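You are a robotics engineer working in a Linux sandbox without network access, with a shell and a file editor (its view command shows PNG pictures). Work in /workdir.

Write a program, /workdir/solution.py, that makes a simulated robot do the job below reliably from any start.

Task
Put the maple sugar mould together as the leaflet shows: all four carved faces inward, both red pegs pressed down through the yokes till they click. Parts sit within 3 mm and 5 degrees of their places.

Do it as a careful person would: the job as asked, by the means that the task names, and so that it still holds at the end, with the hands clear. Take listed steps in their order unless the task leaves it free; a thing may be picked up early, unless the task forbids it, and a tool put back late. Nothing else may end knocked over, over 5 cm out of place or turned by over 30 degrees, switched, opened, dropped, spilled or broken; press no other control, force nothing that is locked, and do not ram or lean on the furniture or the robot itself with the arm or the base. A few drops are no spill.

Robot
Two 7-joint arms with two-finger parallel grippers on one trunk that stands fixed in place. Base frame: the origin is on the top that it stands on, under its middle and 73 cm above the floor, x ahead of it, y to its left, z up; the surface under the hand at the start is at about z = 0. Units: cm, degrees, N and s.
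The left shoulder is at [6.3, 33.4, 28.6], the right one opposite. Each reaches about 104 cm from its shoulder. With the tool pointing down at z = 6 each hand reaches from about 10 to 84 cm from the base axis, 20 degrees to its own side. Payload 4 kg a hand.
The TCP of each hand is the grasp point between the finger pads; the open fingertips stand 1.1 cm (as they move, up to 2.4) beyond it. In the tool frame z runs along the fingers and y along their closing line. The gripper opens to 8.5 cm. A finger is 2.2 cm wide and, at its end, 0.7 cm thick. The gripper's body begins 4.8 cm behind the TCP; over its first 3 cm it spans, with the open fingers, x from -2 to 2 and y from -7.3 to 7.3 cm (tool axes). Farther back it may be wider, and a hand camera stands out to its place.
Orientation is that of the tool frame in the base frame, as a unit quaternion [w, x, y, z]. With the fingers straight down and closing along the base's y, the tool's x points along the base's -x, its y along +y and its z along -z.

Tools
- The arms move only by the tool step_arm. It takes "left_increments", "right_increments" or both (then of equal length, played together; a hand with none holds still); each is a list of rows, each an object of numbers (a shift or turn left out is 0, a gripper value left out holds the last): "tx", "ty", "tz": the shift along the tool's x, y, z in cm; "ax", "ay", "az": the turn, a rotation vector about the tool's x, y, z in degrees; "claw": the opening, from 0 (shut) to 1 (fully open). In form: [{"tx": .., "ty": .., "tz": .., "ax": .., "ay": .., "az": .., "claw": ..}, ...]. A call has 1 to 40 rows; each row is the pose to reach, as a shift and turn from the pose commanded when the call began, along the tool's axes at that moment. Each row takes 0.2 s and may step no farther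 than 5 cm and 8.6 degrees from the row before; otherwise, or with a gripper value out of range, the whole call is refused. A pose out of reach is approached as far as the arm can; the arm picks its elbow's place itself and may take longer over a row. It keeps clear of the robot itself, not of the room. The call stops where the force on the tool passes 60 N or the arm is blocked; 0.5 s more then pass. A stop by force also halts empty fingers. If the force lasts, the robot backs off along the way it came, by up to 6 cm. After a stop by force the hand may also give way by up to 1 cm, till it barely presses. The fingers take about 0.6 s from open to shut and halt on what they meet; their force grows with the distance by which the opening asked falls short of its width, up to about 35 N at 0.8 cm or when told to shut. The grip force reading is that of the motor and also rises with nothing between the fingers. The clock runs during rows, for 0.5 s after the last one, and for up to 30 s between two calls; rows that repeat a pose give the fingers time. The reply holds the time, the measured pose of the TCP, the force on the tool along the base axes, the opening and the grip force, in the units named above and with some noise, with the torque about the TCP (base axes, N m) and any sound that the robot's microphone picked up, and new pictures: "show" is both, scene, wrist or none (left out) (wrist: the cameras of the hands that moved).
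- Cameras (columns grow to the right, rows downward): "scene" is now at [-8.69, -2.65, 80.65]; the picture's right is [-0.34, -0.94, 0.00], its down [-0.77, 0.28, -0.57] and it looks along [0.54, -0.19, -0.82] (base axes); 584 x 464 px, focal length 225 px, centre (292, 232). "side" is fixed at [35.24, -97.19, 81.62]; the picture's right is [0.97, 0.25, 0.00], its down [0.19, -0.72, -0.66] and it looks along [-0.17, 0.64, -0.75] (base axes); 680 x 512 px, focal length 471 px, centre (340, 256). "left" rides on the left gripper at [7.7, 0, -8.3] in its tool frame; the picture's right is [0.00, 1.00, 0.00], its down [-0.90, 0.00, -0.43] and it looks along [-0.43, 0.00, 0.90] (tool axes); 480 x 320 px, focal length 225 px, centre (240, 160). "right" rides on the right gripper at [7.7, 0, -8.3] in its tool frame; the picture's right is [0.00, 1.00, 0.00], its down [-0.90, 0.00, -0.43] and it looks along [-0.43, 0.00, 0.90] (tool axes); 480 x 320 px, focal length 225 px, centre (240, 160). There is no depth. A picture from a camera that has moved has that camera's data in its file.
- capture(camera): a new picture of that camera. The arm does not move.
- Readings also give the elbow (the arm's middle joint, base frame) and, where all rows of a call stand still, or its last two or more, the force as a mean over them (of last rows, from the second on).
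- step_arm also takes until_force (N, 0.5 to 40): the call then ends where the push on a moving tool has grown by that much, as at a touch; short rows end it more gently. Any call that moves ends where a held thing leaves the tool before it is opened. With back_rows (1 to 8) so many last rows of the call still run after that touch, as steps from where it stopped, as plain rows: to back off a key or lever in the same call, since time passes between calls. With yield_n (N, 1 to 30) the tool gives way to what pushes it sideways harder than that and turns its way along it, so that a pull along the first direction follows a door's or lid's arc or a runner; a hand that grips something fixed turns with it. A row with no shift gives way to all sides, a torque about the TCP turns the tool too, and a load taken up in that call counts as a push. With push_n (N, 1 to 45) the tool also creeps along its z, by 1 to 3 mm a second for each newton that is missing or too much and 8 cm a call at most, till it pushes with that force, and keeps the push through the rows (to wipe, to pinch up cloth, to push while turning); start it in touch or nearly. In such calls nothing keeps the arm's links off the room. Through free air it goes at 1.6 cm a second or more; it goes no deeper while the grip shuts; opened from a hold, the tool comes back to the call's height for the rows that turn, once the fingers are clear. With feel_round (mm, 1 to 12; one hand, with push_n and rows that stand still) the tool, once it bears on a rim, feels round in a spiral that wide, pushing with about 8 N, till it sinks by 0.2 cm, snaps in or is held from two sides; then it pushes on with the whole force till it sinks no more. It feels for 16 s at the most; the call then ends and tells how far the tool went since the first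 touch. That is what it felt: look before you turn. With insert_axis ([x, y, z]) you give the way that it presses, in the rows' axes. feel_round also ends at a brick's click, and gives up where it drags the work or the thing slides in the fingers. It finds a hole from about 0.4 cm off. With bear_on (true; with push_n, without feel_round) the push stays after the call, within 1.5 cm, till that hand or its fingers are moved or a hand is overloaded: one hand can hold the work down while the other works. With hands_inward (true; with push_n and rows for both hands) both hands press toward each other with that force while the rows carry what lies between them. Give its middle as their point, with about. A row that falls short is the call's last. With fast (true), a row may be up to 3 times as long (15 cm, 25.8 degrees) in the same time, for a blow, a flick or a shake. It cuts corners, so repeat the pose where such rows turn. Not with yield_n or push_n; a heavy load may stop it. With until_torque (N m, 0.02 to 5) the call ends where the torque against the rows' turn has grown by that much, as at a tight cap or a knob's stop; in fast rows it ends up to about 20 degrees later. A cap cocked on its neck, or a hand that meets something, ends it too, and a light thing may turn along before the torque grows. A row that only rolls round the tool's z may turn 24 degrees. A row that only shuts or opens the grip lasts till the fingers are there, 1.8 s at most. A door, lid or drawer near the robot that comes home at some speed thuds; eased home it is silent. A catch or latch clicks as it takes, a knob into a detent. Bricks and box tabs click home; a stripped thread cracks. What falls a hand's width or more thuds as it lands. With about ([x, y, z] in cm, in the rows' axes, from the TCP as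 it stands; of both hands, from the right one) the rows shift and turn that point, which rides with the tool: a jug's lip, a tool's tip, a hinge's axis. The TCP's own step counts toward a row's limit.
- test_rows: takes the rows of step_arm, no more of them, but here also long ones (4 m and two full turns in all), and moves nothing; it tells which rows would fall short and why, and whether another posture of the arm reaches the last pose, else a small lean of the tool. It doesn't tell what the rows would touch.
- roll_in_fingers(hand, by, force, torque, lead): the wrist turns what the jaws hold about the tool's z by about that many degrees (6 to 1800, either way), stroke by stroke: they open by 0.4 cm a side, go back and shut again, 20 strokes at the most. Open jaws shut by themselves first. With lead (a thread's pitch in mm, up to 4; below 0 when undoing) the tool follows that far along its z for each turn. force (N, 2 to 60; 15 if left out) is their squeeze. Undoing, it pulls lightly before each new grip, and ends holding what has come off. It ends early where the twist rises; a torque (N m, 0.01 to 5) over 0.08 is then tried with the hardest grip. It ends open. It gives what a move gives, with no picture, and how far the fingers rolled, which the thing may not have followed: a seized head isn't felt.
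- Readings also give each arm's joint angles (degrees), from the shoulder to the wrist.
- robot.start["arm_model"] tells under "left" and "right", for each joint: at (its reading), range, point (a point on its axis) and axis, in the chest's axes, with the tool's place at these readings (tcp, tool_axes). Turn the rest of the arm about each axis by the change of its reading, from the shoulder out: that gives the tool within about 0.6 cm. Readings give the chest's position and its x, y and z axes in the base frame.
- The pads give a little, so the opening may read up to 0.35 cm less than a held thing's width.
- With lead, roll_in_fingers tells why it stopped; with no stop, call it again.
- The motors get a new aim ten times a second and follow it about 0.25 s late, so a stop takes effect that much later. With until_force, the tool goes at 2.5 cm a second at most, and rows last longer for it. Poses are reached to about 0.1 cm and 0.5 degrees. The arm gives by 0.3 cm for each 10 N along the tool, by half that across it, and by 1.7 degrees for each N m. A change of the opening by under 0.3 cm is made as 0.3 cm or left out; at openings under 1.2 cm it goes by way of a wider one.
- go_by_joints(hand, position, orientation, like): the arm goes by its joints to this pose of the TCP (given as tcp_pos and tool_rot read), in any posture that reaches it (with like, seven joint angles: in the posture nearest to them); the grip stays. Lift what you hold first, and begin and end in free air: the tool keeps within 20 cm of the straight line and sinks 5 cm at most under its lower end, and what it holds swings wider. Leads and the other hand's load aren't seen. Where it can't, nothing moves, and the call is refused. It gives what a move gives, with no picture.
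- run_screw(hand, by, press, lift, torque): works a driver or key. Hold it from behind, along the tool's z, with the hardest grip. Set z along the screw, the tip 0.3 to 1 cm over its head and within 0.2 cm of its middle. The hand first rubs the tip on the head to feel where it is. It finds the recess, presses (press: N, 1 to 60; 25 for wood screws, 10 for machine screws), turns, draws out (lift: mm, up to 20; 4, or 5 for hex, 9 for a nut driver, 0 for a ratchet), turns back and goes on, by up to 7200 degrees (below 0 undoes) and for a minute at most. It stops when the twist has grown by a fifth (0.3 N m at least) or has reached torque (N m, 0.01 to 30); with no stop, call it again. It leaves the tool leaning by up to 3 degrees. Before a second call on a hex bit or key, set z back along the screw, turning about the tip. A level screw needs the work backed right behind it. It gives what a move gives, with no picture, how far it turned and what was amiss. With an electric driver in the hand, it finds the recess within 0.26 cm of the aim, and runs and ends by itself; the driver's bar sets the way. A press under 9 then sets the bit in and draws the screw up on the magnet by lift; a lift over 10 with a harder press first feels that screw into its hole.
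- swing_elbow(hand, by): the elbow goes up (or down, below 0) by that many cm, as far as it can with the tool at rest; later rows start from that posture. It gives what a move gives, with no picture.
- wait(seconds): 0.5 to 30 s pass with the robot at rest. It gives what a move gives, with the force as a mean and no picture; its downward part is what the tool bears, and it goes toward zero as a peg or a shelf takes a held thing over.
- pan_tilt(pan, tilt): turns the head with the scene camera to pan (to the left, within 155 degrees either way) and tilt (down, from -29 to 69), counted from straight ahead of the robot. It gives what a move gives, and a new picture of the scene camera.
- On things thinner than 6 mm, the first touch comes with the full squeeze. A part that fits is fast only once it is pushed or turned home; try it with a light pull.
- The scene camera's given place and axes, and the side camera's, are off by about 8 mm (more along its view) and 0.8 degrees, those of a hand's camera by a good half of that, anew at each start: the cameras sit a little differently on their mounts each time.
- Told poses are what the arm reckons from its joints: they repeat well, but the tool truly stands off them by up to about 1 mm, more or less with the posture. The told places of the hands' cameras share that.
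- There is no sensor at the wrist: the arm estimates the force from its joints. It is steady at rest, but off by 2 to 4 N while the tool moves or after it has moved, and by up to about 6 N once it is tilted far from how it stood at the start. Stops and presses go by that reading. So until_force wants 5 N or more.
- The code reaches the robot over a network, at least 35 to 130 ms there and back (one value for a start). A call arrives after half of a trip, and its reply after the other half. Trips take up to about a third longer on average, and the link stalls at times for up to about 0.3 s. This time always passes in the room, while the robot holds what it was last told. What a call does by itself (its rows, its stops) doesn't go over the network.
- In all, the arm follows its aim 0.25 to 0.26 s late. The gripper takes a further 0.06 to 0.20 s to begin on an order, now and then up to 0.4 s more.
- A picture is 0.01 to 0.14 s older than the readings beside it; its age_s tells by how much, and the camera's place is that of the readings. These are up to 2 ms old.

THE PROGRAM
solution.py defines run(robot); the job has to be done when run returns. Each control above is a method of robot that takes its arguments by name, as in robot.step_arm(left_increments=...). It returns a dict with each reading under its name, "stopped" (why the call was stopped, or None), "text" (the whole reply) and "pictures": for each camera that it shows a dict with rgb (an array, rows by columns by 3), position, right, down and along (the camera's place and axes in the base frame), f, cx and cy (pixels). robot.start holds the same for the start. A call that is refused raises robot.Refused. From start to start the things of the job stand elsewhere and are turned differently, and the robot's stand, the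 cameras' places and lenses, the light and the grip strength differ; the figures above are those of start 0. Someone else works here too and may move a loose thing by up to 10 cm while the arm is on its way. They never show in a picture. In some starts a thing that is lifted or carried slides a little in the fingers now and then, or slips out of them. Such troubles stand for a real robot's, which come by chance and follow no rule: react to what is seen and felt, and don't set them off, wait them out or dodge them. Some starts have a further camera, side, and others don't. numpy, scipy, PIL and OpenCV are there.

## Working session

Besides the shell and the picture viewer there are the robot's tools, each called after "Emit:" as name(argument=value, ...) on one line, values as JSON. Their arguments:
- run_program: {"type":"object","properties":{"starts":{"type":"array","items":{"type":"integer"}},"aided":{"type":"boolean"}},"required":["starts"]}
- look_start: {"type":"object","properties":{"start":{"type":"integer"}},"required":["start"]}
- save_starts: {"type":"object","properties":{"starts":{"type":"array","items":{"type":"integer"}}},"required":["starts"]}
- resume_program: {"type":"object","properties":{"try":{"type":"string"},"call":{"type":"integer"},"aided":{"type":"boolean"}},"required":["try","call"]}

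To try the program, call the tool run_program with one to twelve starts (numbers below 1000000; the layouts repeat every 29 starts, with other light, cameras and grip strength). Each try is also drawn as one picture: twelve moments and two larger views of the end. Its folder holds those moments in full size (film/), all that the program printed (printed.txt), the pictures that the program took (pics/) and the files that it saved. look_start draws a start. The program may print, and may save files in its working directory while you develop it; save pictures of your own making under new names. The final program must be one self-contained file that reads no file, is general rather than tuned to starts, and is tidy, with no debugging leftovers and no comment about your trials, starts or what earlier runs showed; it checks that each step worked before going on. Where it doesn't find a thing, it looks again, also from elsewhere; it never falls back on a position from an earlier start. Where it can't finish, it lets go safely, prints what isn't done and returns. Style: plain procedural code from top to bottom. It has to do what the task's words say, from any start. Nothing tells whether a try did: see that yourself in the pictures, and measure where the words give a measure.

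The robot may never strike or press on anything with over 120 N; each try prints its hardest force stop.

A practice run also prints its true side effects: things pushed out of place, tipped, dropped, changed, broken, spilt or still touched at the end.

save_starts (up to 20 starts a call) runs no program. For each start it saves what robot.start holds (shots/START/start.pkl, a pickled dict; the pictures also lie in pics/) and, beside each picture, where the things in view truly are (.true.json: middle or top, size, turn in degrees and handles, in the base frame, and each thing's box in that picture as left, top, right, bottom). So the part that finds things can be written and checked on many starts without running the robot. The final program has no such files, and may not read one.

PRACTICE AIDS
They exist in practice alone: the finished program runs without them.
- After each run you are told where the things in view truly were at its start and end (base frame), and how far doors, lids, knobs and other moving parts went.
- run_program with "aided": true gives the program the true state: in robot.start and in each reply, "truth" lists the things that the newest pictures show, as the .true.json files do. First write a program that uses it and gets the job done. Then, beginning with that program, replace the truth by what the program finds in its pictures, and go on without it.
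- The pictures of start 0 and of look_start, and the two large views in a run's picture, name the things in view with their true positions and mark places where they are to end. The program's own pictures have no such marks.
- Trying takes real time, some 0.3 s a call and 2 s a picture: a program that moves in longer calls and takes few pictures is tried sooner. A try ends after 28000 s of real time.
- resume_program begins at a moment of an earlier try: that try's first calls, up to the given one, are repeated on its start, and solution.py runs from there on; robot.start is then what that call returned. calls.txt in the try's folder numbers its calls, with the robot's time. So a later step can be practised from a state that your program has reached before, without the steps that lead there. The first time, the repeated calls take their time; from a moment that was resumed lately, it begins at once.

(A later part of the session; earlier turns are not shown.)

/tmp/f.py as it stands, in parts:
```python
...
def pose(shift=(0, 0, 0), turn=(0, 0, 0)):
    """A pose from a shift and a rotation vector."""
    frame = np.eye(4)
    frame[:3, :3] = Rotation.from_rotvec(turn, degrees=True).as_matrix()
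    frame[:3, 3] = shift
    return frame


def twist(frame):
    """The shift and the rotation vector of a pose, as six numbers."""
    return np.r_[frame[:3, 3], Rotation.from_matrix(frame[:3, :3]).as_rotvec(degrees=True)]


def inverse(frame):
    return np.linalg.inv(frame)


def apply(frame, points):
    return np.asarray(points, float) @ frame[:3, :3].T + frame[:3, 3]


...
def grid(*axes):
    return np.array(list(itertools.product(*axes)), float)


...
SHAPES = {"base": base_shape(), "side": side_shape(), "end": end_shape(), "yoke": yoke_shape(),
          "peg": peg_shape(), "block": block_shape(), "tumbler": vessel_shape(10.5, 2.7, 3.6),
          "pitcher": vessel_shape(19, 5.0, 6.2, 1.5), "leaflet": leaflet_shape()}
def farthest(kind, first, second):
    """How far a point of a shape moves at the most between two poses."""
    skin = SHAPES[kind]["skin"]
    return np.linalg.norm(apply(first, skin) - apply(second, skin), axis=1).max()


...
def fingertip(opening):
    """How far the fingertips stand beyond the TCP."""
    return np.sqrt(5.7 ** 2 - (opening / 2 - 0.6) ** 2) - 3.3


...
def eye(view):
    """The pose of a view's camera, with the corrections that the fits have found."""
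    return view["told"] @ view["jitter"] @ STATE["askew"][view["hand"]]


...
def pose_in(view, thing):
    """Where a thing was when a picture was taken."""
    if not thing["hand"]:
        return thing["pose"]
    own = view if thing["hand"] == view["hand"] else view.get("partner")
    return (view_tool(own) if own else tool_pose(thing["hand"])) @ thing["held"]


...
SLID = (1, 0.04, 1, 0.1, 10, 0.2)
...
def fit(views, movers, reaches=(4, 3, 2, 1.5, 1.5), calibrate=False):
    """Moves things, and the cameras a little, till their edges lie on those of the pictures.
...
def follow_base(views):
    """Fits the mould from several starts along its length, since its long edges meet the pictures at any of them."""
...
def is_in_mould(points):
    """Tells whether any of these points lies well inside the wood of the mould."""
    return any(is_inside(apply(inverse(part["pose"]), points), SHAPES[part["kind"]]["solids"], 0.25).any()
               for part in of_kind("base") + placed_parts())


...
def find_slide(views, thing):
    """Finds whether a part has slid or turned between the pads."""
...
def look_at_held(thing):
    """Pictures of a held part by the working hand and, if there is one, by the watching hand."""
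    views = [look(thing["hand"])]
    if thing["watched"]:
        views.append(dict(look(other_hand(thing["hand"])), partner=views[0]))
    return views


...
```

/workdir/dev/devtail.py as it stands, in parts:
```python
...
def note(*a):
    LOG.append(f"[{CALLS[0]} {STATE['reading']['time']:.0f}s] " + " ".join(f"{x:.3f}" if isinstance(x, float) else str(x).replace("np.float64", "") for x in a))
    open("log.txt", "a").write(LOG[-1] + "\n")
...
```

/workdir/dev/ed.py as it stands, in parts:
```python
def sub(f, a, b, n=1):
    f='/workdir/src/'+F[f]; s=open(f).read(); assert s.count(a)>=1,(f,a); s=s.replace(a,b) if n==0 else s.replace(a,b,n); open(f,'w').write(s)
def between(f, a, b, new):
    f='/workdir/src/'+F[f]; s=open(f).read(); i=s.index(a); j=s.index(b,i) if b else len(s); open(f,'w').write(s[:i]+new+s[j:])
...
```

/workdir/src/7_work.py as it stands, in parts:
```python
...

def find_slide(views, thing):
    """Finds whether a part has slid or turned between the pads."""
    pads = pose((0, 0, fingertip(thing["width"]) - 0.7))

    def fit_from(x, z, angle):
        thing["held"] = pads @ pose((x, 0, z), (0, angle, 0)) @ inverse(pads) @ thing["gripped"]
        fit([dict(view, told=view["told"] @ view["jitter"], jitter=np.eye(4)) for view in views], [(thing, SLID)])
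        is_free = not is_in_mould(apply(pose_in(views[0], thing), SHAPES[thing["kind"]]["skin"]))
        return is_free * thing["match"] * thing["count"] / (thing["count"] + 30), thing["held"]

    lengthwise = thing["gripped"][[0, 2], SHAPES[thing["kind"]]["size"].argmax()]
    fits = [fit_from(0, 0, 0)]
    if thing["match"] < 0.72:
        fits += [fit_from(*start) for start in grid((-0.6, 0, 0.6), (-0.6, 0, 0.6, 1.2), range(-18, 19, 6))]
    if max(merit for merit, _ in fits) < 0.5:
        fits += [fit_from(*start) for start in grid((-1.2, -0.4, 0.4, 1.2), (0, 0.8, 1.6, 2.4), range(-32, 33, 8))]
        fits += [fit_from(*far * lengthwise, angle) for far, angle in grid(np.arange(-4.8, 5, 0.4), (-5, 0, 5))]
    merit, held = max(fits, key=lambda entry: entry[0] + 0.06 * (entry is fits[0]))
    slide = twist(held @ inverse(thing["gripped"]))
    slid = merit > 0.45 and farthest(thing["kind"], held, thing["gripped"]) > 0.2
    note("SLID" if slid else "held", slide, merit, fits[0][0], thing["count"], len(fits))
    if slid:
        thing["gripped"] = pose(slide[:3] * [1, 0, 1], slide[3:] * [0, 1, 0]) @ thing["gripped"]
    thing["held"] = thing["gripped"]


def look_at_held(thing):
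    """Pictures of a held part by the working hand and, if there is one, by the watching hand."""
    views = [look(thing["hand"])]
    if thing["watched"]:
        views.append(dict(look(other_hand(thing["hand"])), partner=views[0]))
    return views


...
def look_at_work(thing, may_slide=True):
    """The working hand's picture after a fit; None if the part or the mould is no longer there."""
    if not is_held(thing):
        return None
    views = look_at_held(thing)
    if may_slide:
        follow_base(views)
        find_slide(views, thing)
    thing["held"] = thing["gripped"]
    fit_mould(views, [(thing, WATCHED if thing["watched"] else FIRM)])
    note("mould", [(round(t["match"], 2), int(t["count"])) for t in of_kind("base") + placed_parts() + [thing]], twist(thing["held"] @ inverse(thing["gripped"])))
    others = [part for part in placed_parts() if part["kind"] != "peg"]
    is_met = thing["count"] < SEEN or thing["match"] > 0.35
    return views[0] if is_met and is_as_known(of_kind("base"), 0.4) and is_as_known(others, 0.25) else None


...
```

```bash
cd /workdir; cat src/5_look.py
```

```text
# ---------------------------------------------------------------- looking round

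SURVEY = [(36, 10, 0, 15), (16, 10, 20, 0), (26, 20, 90, 0), (30, 10, 180, -5), (34, 48, 180, -5), (22, 8, -90, -5),
          (26, 50, -90, -12), (34, 42, -15, 12)]
HIGH = 35
# A fit tells something about a thing only if so many of its edge points were in sight.
SEEN = 60
LOOSE = {"side": 2, "block": 1, "end": 2, "yoke": 2}
BYSTANDERS = {"tumbler": 3, "pitcher": 1, "leaflet": 1}


def of_kind(*kinds):
    return [thing for thing in STATE["things"] if thing["kind"] in kinds]


def loose_ones(*kinds):
    return [thing for thing in of_kind(*kinds) if thing["place"] is None and not thing["hand"]]


def placed_parts():
    return [thing for thing in STATE["things"] if thing["place"] is not None]


def held_parts():
    return [thing for thing in STATE["things"] if thing["hand"]]


def middle_of(thing):
    return apply(thing["pose"], (0, 0, SHAPES[thing["kind"]]["size"][2] / 2))


def is_fallen(part):
    return part["pose"][2, 2] < 0.98 or part["pose"][2, 3] > 0.9


def is_on_mould(part):
    skin = apply(inverse(base_pose()) @ part["pose"], SHAPES[part["kind"]]["skin"])
    return (np.abs(skin[:, :2]) < SHAPES["base"]["size"][:2] / 2 + 0.3).all(axis=1).any()


def forget(things):
    STATE["things"] = [thing for thing in STATE["things"] if not any(thing is other for other in things)]


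def base_pose():
    return of_kind("base")[0]["pose"]


def free_places(kind):
    return [place for place in PLACES[kind] if not any(part["place"] is place for part in placed_parts())]


def high_pose(hand, x, y, yaw, tilt):
    """A pose high above the table, given for the left hand and mirrored for the right one."""
    mirror = 1 if hand == "left" else -1
    return pointing_down((x, mirror * y, HIGH), mirror * yaw, tilt)


def park(hand):
    return np.abs(joints(hand) - STATE["park"][hand]).max() < 3 or travel(hand, STATE["park"][hand])


def is_holding(hand):
    return any(part["hand"] == hand for part in held_parts())


def make_room(hand):
    """Parks the other hand unless it holds a part; this one goes first if it is in the way."""
    other = other_hand(hand)
    return is_holding(other) or park(other) or park(hand) and park(other)


def open_wide(hand):
    if width(hand) < FULL_OPENING - 1:
        set_opening(hand, FULL_OPENING)


def get_ready(robot):
    STATE.update(robot=robot, reading=robot.start, things=[], askew={hand: np.eye(4) for hand in HANDS},
                 mount={}, park={}, doubted=[], shunned=[], cramped=[], spots=[], random=np.random.default_rng(0))
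    read_arm_models(robot.start)
    for hand in HANDS:
        STATE["mount"][hand] = inverse(tool_pose(hand)) @ camera_pose(robot.start["pictures"][hand])
        postures = postures_for(hand, high_pose(hand, 30, 50, -15, 0))
        STATE["park"][hand] = postures[strain(hand, postures).argmin()]
        move(hand, raised(tool_pose(hand), max(0, HIGH - tool_pose(hand)[2, 3])))
    STATE["bounds"] = {hand: robot_obstacles(hand, STATE["park"][other_hand(hand)]) + surroundings()[1:]
                       for hand in HANDS}


def survey():
    """Pictures of the whole table; a hand that holds a part stays where it is."""
    views = []
    for hand in HANDS:
        if is_holding(hand):
            views.append(look(hand))
            continue
        make_room(hand)
        mounts = []
        for place in SURVEY:
            if go_to(hand, high_pose(hand, *place)):
                open_wide(hand)
                views.append(look(hand))
                mounts.append(twist(inverse(tool_pose(hand)) @ views[-1]["told"]))
        if mounts and not STATE["things"]:
            STATE["mount"][hand] = pose(*np.mean(mounts, axis=0).reshape(2, 3))
    return views


def viewpoints(hand, point, yaw, distance, slant, turns=(0, -30, 30)):
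    """Costs and postures for a picture of a point from that far off, looking about toward yaw."""
    options = []
    for turn, lean in itertools.product(turns, (0, -15, 15)):
        tool = pointing_down((0, 0, 0), yaw + turn, slant + lean - 25)
        camera = tool @ STATE["mount"][hand]
        tool[:3, 3] = point - distance * camera[:3, 2] - camera[:3, 3]
        postures = ranked_postures(hand, tool, 3.0)[:1]
        options += [(strain(hand, postures)[0] + abs(lean) + turn ** 2 / 100
                     + 0.1 * np.abs(posture - joints(hand)).sum(), posture) for posture in postures]
    return options


def take_viewpoint(hand, options):
    """Goes to the cheapest viewpoint that there is a way to, with the fingers out of the picture's middle."""
    open_wide(hand)
    return any(travel(hand, posture) for _, posture in sorted(options, key=lambda option: option[0])[:10])


def look_at(hand, point, yaw, distance, slant):
    """A list with one picture of a point; empty if there is no way."""
    if not is_holding(hand) and make_room(hand) and take_viewpoint(hand, viewpoints(hand, point, yaw, distance, slant)):
        return [look(hand)]
    return []


def watch(thing, drop):
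    """Brings the free hand to where its camera sees the face of a held part all the way down."""
    worker, hand = thing["hand"], other_hand(thing["hand"])
    tool = tool_pose(worker)
    obstacles = robot_obstacles(hand, follow(worker, joints(worker), raised(tool, -drop), 8)[0][0])
    point = apply(tool @ thing["held"], (0, 0, SHAPES[thing["kind"]]["size"][2] / 2)) - [0, 0, 0.6 * drop]
    options = []
    for turn, distance in itertools.product((0, 180), (29, 36, 44)):
        for cost, posture in viewpoints(hand, point, heading(tool[:3, 1]) + turn, distance, 60, range(-60, 61, 20)):
            camera = (forward(hand, posture)[0][0] @ STATE["mount"][hand])[:3, 3]
            sight = np.linspace(camera, point + 13 * unit(camera - point), 12)
            if clearance(hand, [posture], carried_balls(hand), obstacles)[0] > 2 \
                    and distance_to(obstacles[:-1] + thing_obstacles(), sight).min() > 0:
                options.append((cost + 2 * distance + 60 * (camera[0] < 8), posture))
    note("watch", len(options), min([option[0] for option in options] + [999]))
    return take_viewpoint(hand, options)


def look_round(point, distance=31, hands=HANDS):
    """Close pictures of a point from all round, each time from other sides."""
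    start = STATE["random"].uniform(0, 360)
    return [view for k, hand in enumerate(hands) for yaw in (0, 120, 240)
            for view in look_at(hand, point, start + yaw + 60 * k, distance, 30)]


def hands_near(point):
    """Both hands, the nearer one first."""
    return HANDS if point[1] > 0 else HANDS[::-1]


def find_carving(thing, views=()):
    """Turns a part's pose end for end if need be, so that its carved face looks along its -y."""
    views, face = list(views), thing["pose"][:3, 1]
    point = middle_of(thing)
    votes = carving_votes(views, thing)
    if abs(face[2]) > 0.6:
        votes = votes if abs(votes[1] - votes[0]) > 0.05 else [face[2], -face[2]]
    else:
        for distance, sign in itertools.product((36, 46), (1, -1)):
            if max(votes) > 0.25 and min(votes) <= 0:
                break
            yaw, hands = heading(sign * face), hands_near(point)
            close = look_at(hands[0], point, yaw, distance, 40) or look_at(hands[1], point, yaw, distance, 40)
            fit(close, [(thing, NUDGED)])
            views += close
            votes = carving_votes(views, thing)
        thing["faced"] = abs(votes[1] - votes[0]) > 0.1
    note("carving", thing["kind"], np.array(votes), len(views))
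    if votes[1] > votes[0]:
        thing["pose"] = thing["pose"] @ pose(turn=(0, 0, 180))


def fit_mould(views, more=()):
    """Fits the base, the parts that sit in it and any further movers to pictures."""
    base, = of_kind("base")
    for last, reaches in enumerate(((5, 4, 3, 2, 1.5), (3, 2, 1.5))):
        for part in placed_parts():
            proud = PROUD * (part["kind"] == "peg" and not part["clicked"])
            part["pose"] = raised(base["pose"] @ part["place"], proud)
        fit(views, [(base, NUDGED)] + last * ([(part, SEATED) for part in placed_parts()] + list(more)), reaches)


def follow_base(views):
    """Fits the mould from several starts along its length, since its long edges meet the pictures at any of them."""
    base, = of_kind("base")
    start, fits = base["pose"], []
    nearest = sorted(views, key=lambda view: np.linalg.norm(eye(view)[:3, 3] - start[:3, 3]))[:6]
    for along in 0.6 * np.arange(-4, 5):
        base["pose"] = start @ pose((along, 0, 0))
        fit_mould([dict(view) for view in nearest])
        matches, counts = np.array([(part["match"], part["count"]) for part in [base] + placed_parts()]).T
        fits.append((matches @ counts / (counts.sum() + SEEN) + 0.05 * (along == 0), base["pose"]))
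    merit, base["pose"] = max(fits, key=lambda entry: entry[0])
    if gap(start, base["pose"])[0] > 0.35: note("BASE MOVED", twist(inverse(start) @ base["pose"]), merit, fits[4][0])
    fit_mould(views)
    return merit


def is_seated(kind, frame, place):
    """Tells whether a part at this pose sits at a place of the mould, rather than on its rim or beside it."""
    seat = base_pose() @ place
    if kind == "peg":
        x, y, z = apply(inverse(seat) @ frame, (0, 0, HEAD))
        return np.hypot(x, y) < 0.5 and z < HEAD + 1.3
    return farthest(kind, nearest_twin(frame, seat), seat) < 0.55


def refind_mould(views):
    """Follows the base if it was moved, and notes which parts no longer sit in it; tells whether it was seen."""
    base, = of_kind("base")
    fits = [(follow_base(views), base["pose"])]
    if base["match"] < 0.6:
        known = STATE["things"]
        STATE["things"] = held_parts()
        found = search(views, "base", area_round(base["pose"], 25), wanted=2)
        STATE["things"] = known
        for other in found:
            base["pose"] = nearest_twin(other["pose"], fits[0][1])
            fits.append((follow_base(views), base["pose"]))
        base["pose"] = max(fits, key=lambda entry: entry[0])[1]
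        fit_mould(views)
    newest = [kind for kind in PLACES if len(free_places(kind)) < 2][-1:]
    for part in placed_parts():
        if part["kind"] in newest + ["end"] and part["kind"] != "peg" and part["count"] > SEEN:
            seated, match = part["pose"], part["match"]
            fits = []
            for height, tilt in ((0, 0), (0.8, 0), (0.4, 4), (0.4, -4)):
                part["pose"] = seated @ pose((0, 0, height), (0, tilt, 0))
                fit([dict(view) for view in views], [(part, ANYHOW)])
                fits.append((part["match"], part["pose"]))
            best, part["pose"] = max(fits, key=lambda entry: entry[0])
            note("seated?", part["kind"], twist(inverse(base["pose"] @ part["place"]) @ part["pose"]), match, best, part["count"])
            if match < 0.35 or best > match + 0.12 and not is_seated(part["kind"], part["pose"], part["place"]):
                part["place"] = None
            else:
                part["pose"] = seated
                if part["kind"] in CARVED and carving_votes(views, part)[1] > 0.25:
                    note("FACES OUT", carving_votes(views, part))
                    part.update(pose=seated @ pose(turn=(0, 0, 180)), place=None)
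    return base["match"] > 0.55


def refind_loose(views, kind):
    """Finds the loose things of a kind afresh: where they were, upright, fallen over, or fallen into the mould."""
    guesses = [thing for thing in loose_ones(kind) if thing["count"] > SEEN]
    forget(guesses)
    wanted = LOOSE[kind] - len(of_kind(kind))

    def sure_ones():
        return [thing for thing in best_of(guesses, wanted) if thing["match"] > 0.75]

    if len(sure_ones()) < wanted:
        guesses += search(views, kind, wanted=wanted)
    if len(sure_ones()) < wanted and STATE["spots"] and kind in PLACES:
        guesses += [fitted(views, kind, base_pose() @ place, ANYHOW) for place in free_places(kind)]
        for tipped in ((90, 0, 0), (0, 90, 0), (180, 0, 0)):
            guesses += search(views, kind, wanted=wanted, loose=ANYHOW, tipped=tipped)
        for point in STATE["spots"][-2:][::-1] + [base_pose()[:3, 3]]:
            known = sure_ones()
            if len(known) < wanted:
                STATE["things"] += known
                guesses += search_tumbled(views, kind, point)
                forget(known)
    note("found", kind, [(round(t["match"], 2), int(t["count"]), twist(t["pose"]).round(1).tolist()) for t in best_of(guesses, wanted + 1)])
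    STATE["things"] += [thing for thing in best_of(guesses, wanted) if thing["match"] > 0.5]


def refind_pegs(views):
    """Finds the pegs by their red heads: in the mould, in their block, or fallen."""
    clicked = [peg["place"] for peg in of_kind("peg") if peg["clicked"]]
    forget([peg for peg in of_kind("peg") if not peg["hand"]
            and sum(is_in_sight(view, apply(peg["pose"], [(0, 0, HEAD)]), [])[0] for view in views) > 3])
    holes = [base_pose() @ place for place in PLACES["peg"]]
    holes += [block["pose"] @ pose((x, 0, 0.6)) for block in of_kind("block") for x in (-2.5, 2.5)]
    bystanders = thing_obstacles(of_kind("base", "pitcher", *LOOSE))
    for head in red_heads(views):
        known = [apply(peg["pose"], (0, 0, HEAD)) for peg in of_kind("peg") if not peg["hand"]]
        if len(of_kind("peg")) < 2 and distance_to(bystanders, head) > 0.5 \
                and all(np.linalg.norm(head - other) > 1.5 for other in known):
            hole = min(holes, key=lambda hole: np.linalg.norm(hole[:2, 3] - head[:2]))
            if np.linalg.norm(hole[:2, 3] - head[:2]) < 0.7 and head[2] > 8:
                rise = head[2] - hole[2, 3] - HEAD
                peg = new_thing("peg", raised(hole, rise if rise > 0.7 else 0))
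            else:
                peg = fallen_peg(views, head)
                if peg["match"] < 0.55:
                    continue
            note("found peg", head, twist(peg["pose"]), peg["match"])
            STATE["things"].append(peg)
    for peg in of_kind("peg"):
        peg["clicked"] = any(is_seated("peg", peg["pose"], place) for place in clicked) and not peg["hand"]


def known_breadth():
    """From where to where along y there surely is table: as far as the arms' columns and the things stand on it."""
    ys = [STATE["arm"][hand]["shoulder"][1] + side * COLUMN for hand in HANDS for side in (-1, 1)]
    for thing in STATE["things"]:
        if thing["match"] > 0.6:
            ys += list(apply(thing["pose"], SHAPES[thing["kind"]]["skin"])[:, 1])
    return min(ys), max(ys)


def take_stock(views):
    """Brings all that is known into line with these pictures."""
    first = not STATE["spots"]
    refind_mould(views)
    for thing in loose_ones(*LOOSE, *BYSTANDERS):
        forget([thing])
        again = fitted(views, thing["kind"], thing["pose"], STANDING)
        if again["count"] <= SEEN or again["match"] > (0.15 if thing["kind"] == "pitcher" else 0.4):
            STATE["things"].append(again if again["count"] > SEEN else thing)
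    for kind, count in BYSTANDERS.items():
        if len(of_kind(kind)) < count:
            STATE["things"] += search(views, kind, BACK_ROW, wanted=count - len(of_kind(kind)))
    for kind in LOOSE:
        refind_loose(views, kind)
        fit(views, [(thing, NUDGED) for thing in loose_ones("base", *LOOSE)], calibrate=first)
    refind_pegs(views)
    if first:
        STATE["breadth"] = known_breadth()
    for kind in PLACES:
        for part, place in itertools.product(loose_ones(kind), free_places(kind)):
            if is_seated(kind, part["pose"], place):
                part["pose"] = nearest_twin(part["pose"], base_pose() @ place)
                if kind not in CARVED or carving_votes(views, part)[1] < 0.2:
                    part.update(place=place, faced=True)


def is_all_found():
    """Tells whether all parts are known, and the fallen ones surely."""
    doubtful = [part for part in loose_ones("side", "end", "yoke") if is_fallen(part) and part["match"] < 0.7]
    return not doubtful and all(len(of_kind(kind)) == 2 for kind in PLACES)


def find_everything():
    """Looks over the table, then closely at the base and at what has fallen; tells whether there is a base."""
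    views = survey()
    if not of_kind("base"):
        base = find_base(views)
        if base is None:
            return False
        STATE["things"].append(base)
    take_stock(views)
    for distance in (31, 27, 38):
        views += look_round(base_pose()[:3, 3], distance)
        doubtful = [middle_of(part) * [1, 1, 0] for part in loose_ones(*PLACES) if is_fallen(part)]
        for spot in doubtful + STATE["spots"][-1:] * (not is_all_found()):
            if np.linalg.norm(spot - base_pose()[:3, 3]) > 12:
                views += look_round(spot, distance, hands_near(spot)[:1])
        take_stock(views)
        if is_all_found():
            break
    for thing in loose_ones(*CARVED):
        find_carving(thing, views)
    return True


def is_as_known(things, least):
    """Tells whether the last fit met these things, as far as it saw them. No pose is doubted twice."""
    for thing in things:
        if thing["count"] > SEEN and thing["match"] < least \
                and all(gap(thing["pose"], frame)[0] > 0.5 for frame in STATE["doubted"]):
            note("DOUBT", thing["kind"], thing["match"], thing["count"])
            STATE["doubted"].append(thing["pose"])
            return False
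    return True
```

```bash
cd /workdir; cat src/6_plan.py; cat /tmp/q4.py; cat dev/devtail.py dev/build.sh dev/ed.py
```

```text
# ---------------------------------------------------------------- planning a move

# Where the pads may take each part: a point, the part's axis along which the fingers close, and a cost.
HOLDS = {"side": [((0, 0, 4.6), 1, 0), ((0, 0, 2), 1, 30)]
         + [((s * x, 0, 4.6), 1, cost) for s in (1, -1) for x, cost in ((2.6, 25), (8.2, 80))]
         + [((x, s * y, 3.3), 2, cost + 10 * abs(x)) for s in (1, -1) for x in (0, 2.8, -2.8)
            for y, cost in ((0.3, 0), (0.7, 10))],
         "end": [((0, 0, 5.7), 1, 0), ((0, 0, 4), 1, 20), ((0, 0, 1.5), 1, 40), ((2, 0, 4), 1, 40), ((-2, 0, 4), 1, 40)]
         + [((0, s * y, z), 0, cost + more) for s in (1, -1) for z, more in ((3.6, 0), (1.2, 40))
            for y, cost in ((0.35, 0), (0.75, 10))],
         "yoke": [((s * x, 0, z), 1, cost) for s in (1, -1)
                  for x, z, cost in ((5.45, 1.5, 0), (5.65, 1.5, 15), (4.3, 2.8, 20))]
         + [((0, 0, 1.5), 1, 0), ((0, 0, 1.5), 2, 0), ((0, 0.45, 1.5), 2, 10), ((0, -0.45, 1.5), 2, 10)]
         + [((s * 5.8, 0, 1.5), axis, 60) for s in (1, -1) for axis in (1, 2)],
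         "peg": [((0, 0, HEAD), 1, 0), ((0.45, 0, HEAD), 1, 10), ((-0.45, 0, HEAD), 1, 10)]
         + [((s * 0.35, 0, z), 1, 60) for s in (1, -1) for z in (5, 2)]}
# The turns from upright in which a part may be set down to be taken anew, the most useful first.
STAGED = {"side": [(0, 0, 0), (0, 90, 0), (0, -90, 0), (90, 0, 0), (-90, 0, 0)],
          "end": [(0, 0, 0), (0, 90, 0), (0, -90, 0), (90, 0, 0), (-90, 0, 0)],
          "yoke": [(0, 0, 0), (0, 90, 0), (0, -90, 0), (90, 0, 0), (-90, 0, 0)], "peg": [(0, 85.5, 0)]}
CARRY = 12.5
# How much wider than a part the fingers open, and how far the hand keeps from other things; below 0 it may brush them.
ROOMY, SNUG, BRUSHING = (1.6, 0.3), (0.7, 0.08), (0.8, -0.6)


@functools.cache
def all_grips(kind):
    """Ways to hold a part: a hand, the tool's pose in the part's frame, the part's width there, and a cost."""
    found = []
    for (point, axis, cost), angle, flip in itertools.product(HOLDS[kind], range(-180, 180, 15), (0, 180)):
        thickness = SHAFT if kind == "peg" and point[2] < HEAD else SHAPES[kind]["size"][axis]
        across = pose(turn=((0, 0, 90), (0, 0, 0), (90, 0, 0))[axis])
        tool = pose(point) @ across @ pose(turn=(0, angle, 0)) @ pointing_down((0, 0, fingertip(thickness) - 0.7), flip)
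        if tool_clearance(tool, hand_balls(thickness + 1), SHAPES[kind]["bulk"])[0] > 0.3:
            found += [{"hand": hand, "tool": tool, "width": thickness, "cost": cost, "stops": []} for hand in HANDS]
    return found


def present_grip(part):
    return {"hand": part["hand"], "tool": inverse(part["held"]), "width": part["width"], "cost": 0, "stops": []}


def twins(kind, frame):
    """The poses in which a part looks the same."""
    count = {"yoke": 2, "peg": 12}.get(kind, 1)
    return [frame @ pose(turn=(0, 0, 360 * k / count)) for k in range(count)]


def lean_cost(tool):
    """A hand should point down, with its fingers closing about level."""
    lean = np.degrees(np.arccos(np.clip(-tool[2, 2], -1, 1)))
    return 0.7 * lean + 8 * (lean > 5) + 100 * abs(tool[2, 1]) if lean < 66 and abs(tool[2, 1]) < 0.76 else np.inf


def lowest(kind, frame):
    return apply(frame, SHAPES[kind]["skin"])[:, 2].min()


def backed(tool, height):
    """A tool pose drawn back upward; at first it keeps to the plane between the fingers."""
    aside = -tool[2, 1] * tool[:2, 1] / (1 - tool[2, 1] ** 2)
    return pose((*min(height, 4) * aside, height)) @ tool


def access(hand, tool, balls, near, rise, margin):
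    """What it costs to come down to a tool pose, and the posture to come down from."""
    far = STATE["bounds"][hand]
    line = [backed(tool, rise * share) for share in np.linspace(0, 1, 9) ** 2]
    room = tool_clearance(line, balls, near).min()
    if room < margin or tool_clearance(line, balls, far).min() < 0.5:
        return np.inf, None
    postures, costs = postures_for(hand, tool), 0
    for stop in (line[0], line[5], line[7], line[8]):
        if not len(postures):
            return np.inf, None
        postures, fine = follow(hand, postures, stop, 5)
        fine &= within_range(hand, postures) & (arm_clearance(hand, postures, balls, near + far) > 1)
        postures, costs = postures[fine], np.maximum(costs, strain(hand, postures))[fine]
    if not len(postures):
        return np.inf, None
    gaps = np.reshape([gap(tool, failed) for other, failed in STATE["shunned"] if other == hand], (-1, 2))
    if (gaps < (1, 5)).all(axis=1).sum() > 1:
        return np.inf, None
    failures = 25 * (gaps < (1, 5)).all(axis=1).sum() + 15 * (gaps[:, 0] < 5).sum()
    return costs.min() + 40 * max(0, margin + 0.7 - room) + failures, postures[costs.argmin()]


def reachable(thing, grips, frames, leeway=ROOMY, most=999):
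    """The grips that can hold a thing at one of these poses, the cheapest first.

    Each gets one more stop: the thing's pose there, the posture above it, how far above that is, and the opening.
    """
    near, table = thing_obstacles([thing]), surroundings()[:1]
    heights = apply(frames[0], SHAPES[thing["kind"]]["skin"])[:, 2]
    rise = max(6.5, CARRY - heights.min(), np.ptp(heights) - 2)
    play, margin = leeway
    leans = [[lean_cost(frame @ grip["tool"]) for frame in frames] for grip in grips]
    found = []
    for grip, costs in sorted(zip(grips, leans), key=lambda pair: pair[0]["cost"] + min(pair[1])):
        best = np.inf, None
        for frame, lean in zip(frames, costs):
            tool = frame @ grip["tool"]
            if lean + 10 < best[0] and tool_clearance(tool, hand_balls(grip["width"]), table)[0] > 0.1:
                cost, posture = access(grip["hand"], tool, hand_balls(grip["width"] + play), near, rise, margin)
                if lean + cost < best[0]:
                    best = lean + cost, (frame, posture, rise, grip["width"] + play)
        if best[1]:
            found.append(dict(grip, cost=grip["cost"] + best[0], stops=grip["stops"] + [best[1]]))
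        if len(found) >= most:
            break
    return sorted(found, key=lambda grip: grip["cost"])


def takes_at(part, frame, leeway=ROOMY, most=999):
    return reachable(part, all_grips(part["kind"]), twins(part["kind"], frame), leeway, most)


def goals(kind, place):
    """The poses at which a part is let go in a place of the mould."""
    return twins(kind, raised(base_pose() @ place, PROUD * (kind == "peg")))


def resting(kind, turn):
    """A shape turned over and set on the table, its middle above the origin."""
    frame = pose(turn=turn) @ pose((0, 0, -SHAPES[kind]["size"][2] / 2))
    return raised(frame, -lowest(kind, frame))


def overhang(points):
    """How far points reach beyond the known breadth of the table."""
    low, high = STATE["breadth"]
    return max(low - points[:, 1].min(), points[:, 1].max() - high, 0)


def free_poses(thing, rest):
    """Poses of a resting part on bare spots of the table, the roomiest and most central first."""
    spots = grid((20, 26, 32, 38), [y for y in range(-48, 49, 6) if not overhang(grid([0], (y - 4, y + 4)))], [0])
    obstacles = thing_obstacles([thing]) + fixed_robot()
    room = distance_to(obstacles, spots + [0, 0, 1])
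    chosen = []
    for spot in spots[np.argsort(0.1 * np.linalg.norm(spots - [30, 0, 0], axis=1) - np.minimum(room, 13))]:
        if len(chosen) < 10 and all(np.linalg.norm(spot - other) > 9 for other in chosen):
            chosen.append(spot)
    frames = [pose(spot, (0, 0, yaw)) @ rest for spot in chosen for yaw in range(0, 360, 30)]
    skins = [apply(frame, SHAPES[thing["kind"]]["skin"]) for frame in frames]
    return [frame for frame, skin in zip(frames, skins)
            if distance_to(obstacles, skin).min() > 2.5 and not overhang(skin)]


def move_by_stage(thing, takes, places):
    """A move to a free spot from which the part can be taken to the mould, at once or by way of one more spot."""
    kind = thing["kind"]
    gives = [grip for place in places for grip in reachable(thing, all_grips(kind), goals(kind, place), SNUG)]
    for is_last in (False, True):
        useful = []
        for turn in STAGED[kind]:
            options = []
            for frame in free_poses(thing, resting(kind, turn)):
                for second in reachable(thing, gives, twins(kind, frame), most=2)[:1]:
                    useful.append(frame)
                    options += [(first["cost"] + second["cost"], first)
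                                for first in reachable(thing, takes, twins(kind, frame), most=2)[:1]]
                if len(options) >= 12:
                    break
            if options:
                return min(options, key=lambda option: option[0])[1]
        if is_last or not useful:
            return None
        gives = reachable(thing, all_grips(kind), useful[::len(useful) // 40 + 1])


def move_anywhere(thing):
    """A move that sets a held part down on any free spot."""
    for turn in STAGED[thing["kind"]]:
        for frame in free_poses(thing, resting(thing["kind"], turn)):
            for grip in reachable(thing, [present_grip(thing)], twins(thing["kind"], frame)):
                return grip
    return None


def plan_move(kind, parts, leeway):
    """The next move for one of these parts: the part, the grip with its stops, and the place or None for a free spot.

    A part that has twice failed to go in is set down, to be taken anew.
    """
    places = free_places(kind)
    takes = [[present_grip(part)] if part["hand"] else takes_at(part, part["pose"], leeway) for part in parts]
    direct = {(i, j): grip for i, j in itertools.product(range(len(parts)), range(len(places)))
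              if parts[i]["kind"] == kind and parts[i]["misses"] < 2
              for grip in reachable(parts[i], takes[i], goals(kind, places[j]), SNUG, 8)[:1]}
    if direct:
        i, j = min(direct, key=lambda pair: 1.1 * direct[pair]["cost"]
                   + direct.get((1 - pair[0], 1 - pair[1]), {"cost": 400})["cost"])
        return parts[i], direct[i, j], places[j]
    for part, grips in zip(parts, takes):
        grip = grips and move_by_stage(part, grips, free_places(part["kind"])) or part["hand"] and move_anywhere(part)
        if grip:
            return part, grip, None
    return None


def touches(point, near, rise, yaws=range(0, 360, 30)):
    """Ways to set the lowest edge of the shut fingertips on a point, the cheapest first: cost, hand, tool, posture."""
    options = []
    for tilt, yaw, hand in itertools.product((0, 15, -15, 30, -30, 45, -45), yaws, HANDS):
        tool = pointing_down(point, yaw, tilt) @ pose((-1.0 * np.sign(tilt), 0, -fingertip(0)))
        cost, posture = access(hand, tool, hand_balls(0), near, rise, 0.2)
        if posture is not None:
            options.append((cost + lean_cost(tool) + 0.05 * np.abs(posture - joints(hand)).sum(), hand, tool, posture))
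    return sorted(options, key=lambda option: option[0])


def is_in_mould(points):
    """Tells whether any of these points lies well inside the wood of the mould."""
    return any(is_inside(apply(inverse(part["pose"]), points), SHAPES[part["kind"]]["solids"], 0.25).any()
               for part in of_kind("base") + placed_parts())


def plan_push(part):
    """A straight push that takes a part away from what hems it in, from behind it or else bearing on its top.

    Gives the hand, its first pose, the posture above that, the shift, and whether it bears on the top.
    """
    form, centre = SHAPES[part["kind"]], middle_of(part)
    skin, near = apply(part["pose"], form["skin"]), thing_obstacles([part]) + fixed_robot()
    room, shifts = distance_to(near, skin).min(), []
    for way, length in itertools.product(around(24), (5, 9, 13)):
        swept = skin + np.linspace(0, length, 20)[:, None, None] * way
        rooms = distance_to(near, swept).min(axis=1)
        x, y, _ = centre + length * way
        is_on_table = 4 < x < 44 and overhang(swept[-1]) <= overhang(skin)
        is_new = all(np.hypot(x - old[0], y - old[1]) > 3 for old in STATE["cramped"])
        if is_on_table and is_new and rooms.min() > min(room, 0.3) - 0.3 and not is_in_mould(swept.reshape(-1, 3)):
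            skew = np.abs(way @ part["pose"][:3, :3]).max()
            shifts.append((min(rooms[-1], 7) - 0.15 * length + 4 * skew - 0.05 * np.hypot(x - 28, y / 2), way, length))
    tops = []
    for share in (0, 0.2, -0.2, 0.4, -0.4):
        column = centre + share * form["size"].max() * part["pose"][:3, form["size"].argmax()] \
            + grid([0], [0], np.arange(10, -1, -0.1))
        tops += list(column[is_inside(apply(inverse(part["pose"]), column), form["solids"])][:1])
    shifts = [(not takes_at(part, pose(length * way) @ part["pose"], most=1), way, length)
              for _, way, length in sorted(shifts, key=lambda each: -each[0])[:25]]
    for on_top, (_, way, length) in sorted(itertools.product((False, True), shifts), key=lambda each: each[1][0]):
        lane = skin[np.abs(np.cross(way, skin - centre)[:, 2]) < 1.3]
        behind = centre + (((lane - centre) @ way).min() - 1.9) * way
        behind[2] = max(lane[:, 2].min(), 0) + 0.4
        yaws, shift = heading(way) + np.arange(0, 360, 90), (length + 0.9) * way
        for start in tops if on_top else [behind]:
            for _, hand, tool, posture in touches(start, near if on_top else thing_obstacles(), CARRY, yaws):
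                line = [pose(share * shift) @ tool for share in np.linspace(0, 1, 8)]
                if all(access(hand, stop, hand_balls(0), near, CARRY, 0.2)[0] < np.inf for stop in line[1:]):
                    return hand, tool, posture, shift, on_top
    return None
import sys,re,os; os.environ['V']='1'; sys.path.insert(0,'/workdir/dev')
from see import *
R='/workdir/runs/'+sys.argv[1]
P=stream(R+'/pics.pkl'); ST=stream(R+'/states.pkl'); pc={p[0]:p for p in P}
for c in map(int,sys.argv[2:]):
    a,b=pc[c-1],pc[c]
    restore(a[4],a[3]); v0=S.make_view(a[1],a[2]); restore(b[4],b[3]); v1=dict(S.make_view(b[1],b[2]),partner=v0)
    th=S.held_parts()[0]; t=time.time(); S.follow_base([v0,v1]); S.find_slide([v0,v1],th); print(time.time()-t)
    S.fit_mould([v0,v1],[(th,S.WATCHED)]); print(th['match'])


# ---- dev only
import pickle, time, copy
np.set_printoptions(precision=3, suppress=True, linewidth=200)
LOG, CALLS = [], [0]
def note(*a):
    LOG.append(f"[{CALLS[0]} {STATE['reading']['time']:.0f}s] " + " ".join(f"{x:.3f}" if isinstance(x, float) else str(x).replace("np.float64", "") for x in a))
    open("log.txt", "a").write(LOG[-1] + "\n")
_call, _look, _run = call, look, run
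def snapshot():
    return copy.deepcopy({k: v for k, v in STATE.items() if k not in ("robot", "reading")})
def call(control, **k):
    pickle.dump(snapshot(), STATES); STATES.flush()
    try:
        r = _call(control, **k)
    except STATE["robot"].Refused as e:
        CALLS[0] += 1; note("REFUSED", control, str(e)[:150], *([joints(k["hand"]), np.array(k["like"])] if "like" in k else [])); raise
    CALLS[0] += 1
    if control == "capture":
        pickle.dump((CALLS[0], k["camera"], r["pictures"][k["camera"]], {a: b for a, b in STATE["reading"].items() if a not in ("pictures", "truth")} | {"truth": r.get("truth")}, snapshot()), PICS); PICS.flush()
    else:
        if r["stopped"]: note("STOP", control, r["stopped"][:120])
        for line in r["text"].split("\n"):
            if "sound" in line or "heard" in line or "out of reach" in line: note("SOUND", line[:160])
    return r
def run(robot):
    global PICS, STATES
    PICS, STATES = open("pics.pkl", "wb"), open("states.pkl", "wb")
    t0 = time.process_time()
    _run(robot)
    note("cpu", time.process_time() - t0)
STOP_AFTER = 12
def force(hand):
    return np.array(STATE["reading"][hand + "_contact_force"], float)
#!/bin/bash
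cd /workdir; cat src/*.py dev/devtail.py "$@" > solution.py; python3 -c "import solution"
def sub(f, a, b, n=1):
    f='/workdir/src/'+F[f]; s=open(f).read(); assert s.count(a)>=1,(f,a); s=s.replace(a,b) if n==0 else s.replace(a,b,n); open(f,'w').write(s)
def between(f, a, b, new):
    f='/workdir/src/'+F[f]; s=open(f).read(); i=s.index(a); j=s.index(b,i) if b else len(s); open(f,'w').write(s[:i]+new+s[j:])
F={1:'1_head.py',2:'2_shapes.py',3:'3_arm.py',4:'4_vision.py',5:'5_look.py',6:'6_plan.py',7:'7_work.py'}
```

```bash
cd /workdir; ls runs/027_start239 | head; wc -l runs/027_start239/calls.txt; head -c 1500 runs/027_start239/calls.txt; ls runs/027_start239/pics | wc -l; ls runs/027_start239/pics | sed -n 1,400p | grep png | tr '\n' ' '
```

```text
calls.txt
film
film.png
pics
printed.txt
solution.py
936 runs/027_start239/calls.txt
1 1.2 s step_arm
2 2.4 s step_arm
3 16.9 s go_by_joints
4 19.8 s go_by_joints
5 19.9 s capture
6 22.6 s go_by_joints
7 22.7 s capture
8 25.3 s go_by_joints
9 25.4 s capture
10 31.6 s go_by_joints
11 31.6 s capture
12 36.5 s go_by_joints
13 36.6 s capture
14 46.5 s go_by_joints
15 46.5 s capture
16 51.7 s go_by_joints
17 51.8 s capture
18 56.3 s go_by_joints
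19 56.4 s capture
20 57.7 s go_by_joints
21 71.5 s go_by_joints
22 71.5 s capture
23 74.2 s go_by_joints
24 74.3 s capture
25 77.0 s go_by_joints
26 77.1 s capture
27 83.2 s go_by_joints
28 83.3 s capture
29 88.1 s go_by_joints
30 88.2 s capture
31 98.1 s go_by_joints
32 98.2 s capture
33 103.4 s go_by_joints
34 103.5 s capture
35 108.0 s go_by_joints
36 108.1 s capture
37 124.2 s go_by_joints
38 128.2 s go_by_joints
39 128.2 s capture
40 129.1 s go_by_joints
41 139.3 s go_by_joints
42 139.4 s capture
43 140.2 s go_by_joints
44 146.0 s go_by_joints
45 146.1 s capture
46 150.3 s go_by_joints
47 154.5 s go_by_joints
48 158.7 s go_by_joints
49 162.8 s go_by_joints
50 162.9 s capture
51 171.0 s go_by_joints
52 171.0 s capture
53 182.7 s go_by_joints
54 182.8 s capture
55 196.8 s go_by_joints
56 199.8 s go_by_joints
57 204.7 s go_by_joints
58 204.8 s capture
59 209.8 s go_by_joints
60 211.1 s go_by_joints
61 212.4 s go_by_joints
62 219.6 s go_by_joints
63 219.7 s capture
64 221.0 s go_by_joints
65 226.0 s go_by_joints
66 228.0 s go_by_joints
67 230.6 s go_by_joints
68 233.0 s go_by_joints
69 233.1 s capture
70 237.9 s step_arm
686
000_left.png 000_right.png 000_scene.png 000_side.png 006_left.png 009_left.png 011_left.png 014_left.png 016_left.png 020_left.png 023_left.png 025_left.png 030_right.png 032_right.png 035_right.png 038_right.png 040_right.png 043_right.png 046_right.png 048_right.png 052_left.png 056_left.png 059_left.png 066_right.png 069_right.png 072_right.png 077_left.png 083_right.png 091_right.png 100_left.png 102_left.png 104_left.png 112_left.png 113_right.png 115_left.png 116_right.png 118_left.png 119_right.png 124_left.png 125_right.png 129_left.png 130_right.png 136_right.png 138_right.png 140_right.png 148_right.png 149_left.png 151_right.png 152_left.png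 155_right.png 156_left.png 160_right.png 161_left.png 165_left.png 166_right.png 174_left.png 176_left.png 179_left.png 192_left.png 193_right.png 195_left.png 196_right.png 198_left.png 199_right.png 203_left.png 204_right.png 209_left.png 210_right.png 216_left.png 219_left.png 221_left.png 228_left.png 229_right.png 232_left.png 233_right.png 235_left.png 236_right.png 240_left.png 241_right.png 245_left.png 246_right.png 251_left.png 253_left.png 255_left.png 264_left.png 265_right.png 267_left.png 268_right.png 270_left.png 271_right.png 274_left.png 275_right.png 276_left.png 279_right.png 281_right.png 283_right.png 285_right.png 287_right.png 289_right.png 291_right.png 294_right.png 298_right.png 308_left.png 309_right.png 315_left.png 323_left.png 325_left.png 327_left.png 329_left.png 332_left.png 334_left.png 336_left.png 338_left.png 341_right.png 343_right.png 345_right.png 348_right.png 350_right.png 352_right.png 354_right.png 356_right.png 361_left.png 364_left.png 367_left.png 371_right.png 375_right.png 378_right.png 382_right.png 384_right.png 386_right.png 394_right.png 395_left.png 401_right.png 406_left.png 408_left.png 410_left.png 413_left.png 415_left.png 417_left.png 419_left.png 421_left.png 425_right.png 427_right.png 429_right.png 431_right.png 433_right.png 436_right.png 438_right.png 440_right.png 443_left.png 446_left.png 449_left.png 455_right.png 460_right.png 463_right.png 468_left.png 470_left.png 475_left.png 478_left.png 480_left.png 482_left.png 484_left.png 486_left.png 488_left.png 490_left.png 493_right.png 495_right.png 497_right.png 499_right.png 501_right.png 504_right.png 506_right.png 508_right.png 512_left.png 515_left.png 518_left.png 522_right.png 524_right.png 526_right.png 530_right.png 532_right.png 534_right.png 541_right.png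 542_left.png 548_right.png 552_left.png 554_left.png 556_left.png 559_left.png 561_left.png 563_left.png 565_left.png 567_left.png 571_right.png 573_right.png 575_right.png 577_right.png 579_right.png 581_right.png 583_right.png 
```

```bash
cd /workdir; cat dev/tile.py; python3 dev/tile.py /tmp/a.png 1 3 runs/027_start239/pics/{264_left,267_left,270_left,265_right,268_right,271_right,274_left,275_right,276_left}.png
```

```text
import sys,cv2,numpy as np
# tile.py out scale cols [rot] files...
out=sys.argv[1]; sc=float(sys.argv[2]); cols=int(sys.argv[3]); fs=sys.argv[4:]
rot=False
if fs[0]=='rot': rot=True; fs=fs[1:]
ims=[]
for f in fs:
    im=cv2.imread(f)
    if rot: im=im[::-1,::-1]
    im=cv2.resize(im,None,fx=sc,fy=sc,interpolation=cv2.INTER_CUBIC if sc>1 else cv2.INTER_AREA)
    cv2.putText(im,f.split('/')[-1][:-4],(5,18),0,0.55,(0,255,255),1)
    ims.append(im)
H=max(i.shape[0] for i in ims);W=max(i.shape[1] for i in ims)
ims=[cv2.copyMakeBorder(i,0,H-i.shape[0],0,W-i.shape[1],0) for i in ims]
while len(ims)%cols: ims.append(ims[0]*0)
cv2.imwrite(out,np.vstack([np.hstack(ims[i:i+cols]) for i in range(0,len(ims),cols)]))
```

View /tmp/a.png

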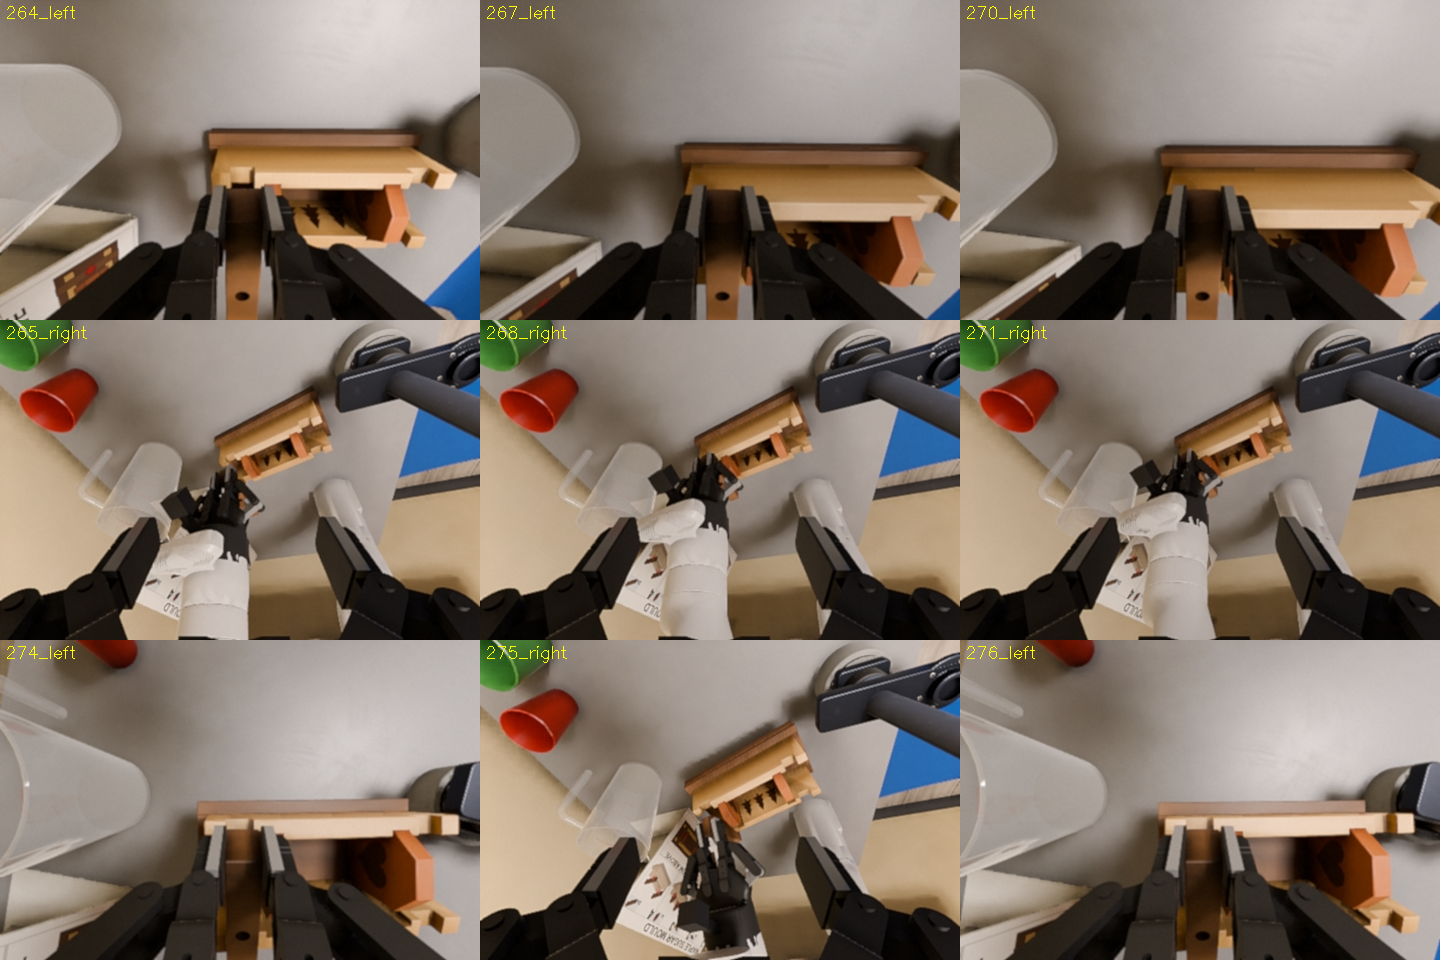

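```bash
cd /workdir; cp -r src /tmp/src_ctx11a; cd dev; python3 - <<'E'
from ed import *
between(7,"def find_slide(views, thing):","def look_at_held(thing):",'''def find_slide(views, thing):
    """Finds whether a part has slid or turned between the pads, and tells how far. A long slide needs more proof."""
    pads = pose((0, 0, fingertip(thing["width"]) - 0.7))

    def fit_from(x, z, angle):
        thing["held"] = pads @ pose((x, 0, z), (0, angle, 0)) @ inverse(pads) @ thing["gripped"]
        fit([dict(view, told=view["told"] @ view["jitter"], jitter=np.eye(4)) for view in views], [(thing, SLID)])
        is_free = not is_in_mould(apply(pose_in(views[0], thing), SHAPES[thing["kind"]]["skin"]))
        merit = is_free * thing["match"] * thing["count"] / (thing["count"] + 30)
        return merit, farthest(thing["kind"], thing["held"], thing["gripped"]), thing["held"]

    lengthwise = thing["gripped"][[0, 2], SHAPES[thing["kind"]]["size"].argmax()]
    fits = [fit_from(0, 0, 0)]
    if thing["match"] < 0.72:
        fits += [fit_from(*start) for start in grid((-0.6, 0, 0.6), (-0.6, 0, 0.6, 1.2), range(-18, 19, 6))]
    if max(entry[0] for entry in fits) < 0.5:
        fits += [fit_from(*start) for start in grid((-1.2, -0.4, 0.4, 1.2), (0, 0.8, 1.6, 2.4), range(-32, 33, 8))]
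        fits += [fit_from(*far * lengthwise, angle) for far, angle in grid(np.arange(-4.8, 5, 0.4), (-5, 0, 5))]
    merit, far, held = max(fits, key=lambda entry: entry[0] - 0.05 * entry[1] + 0.06 * (entry is fits[0]))
    slide = twist(held @ inverse(thing["gripped"]))
    slid = merit > 0.45 and far > 0.2
    note("SLID" if slid else "held", slide, merit, fits[0][0], thing["count"], len(fits), far)
    if slid:
        thing["gripped"] = pose(slide[:3] * [1, 0, 1], slide[3:] * [0, 1, 0]) @ thing["gripped"]
    thing["held"] = thing["gripped"]
    return far * slid


''')
sub(7,'''    """The working hand's picture after a fit; None if the part or the mould is no longer there."""''','''    """The working hand's picture after a fit; None if the part or the mould is no longer about where it was."""''')
sub(7,'''        follow_base(views)
        find_slide(views, thing)
    thing["held"] = thing["gripped"]
''','''        follow_base(views)
        if find_slide(views, thing) > 2.5:
            return None
    thing["held"] = thing["gripped"]
''')
E
cd ..; dev/build.sh; OMP_NUM_THREADS=1 python3 /tmp/q4.py 024_start202 501; grep -h "SLID" runs/02[3-6]*/log.txt | wc -l
```

```text
SLID [-3.006 -0.044  1.925 -0.001  1.814  0.294] 0.7149289411782914 0.24222313454337954 467.2 304 3.619355204289074
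12.350949764251709
0.8690201214259309
109
```

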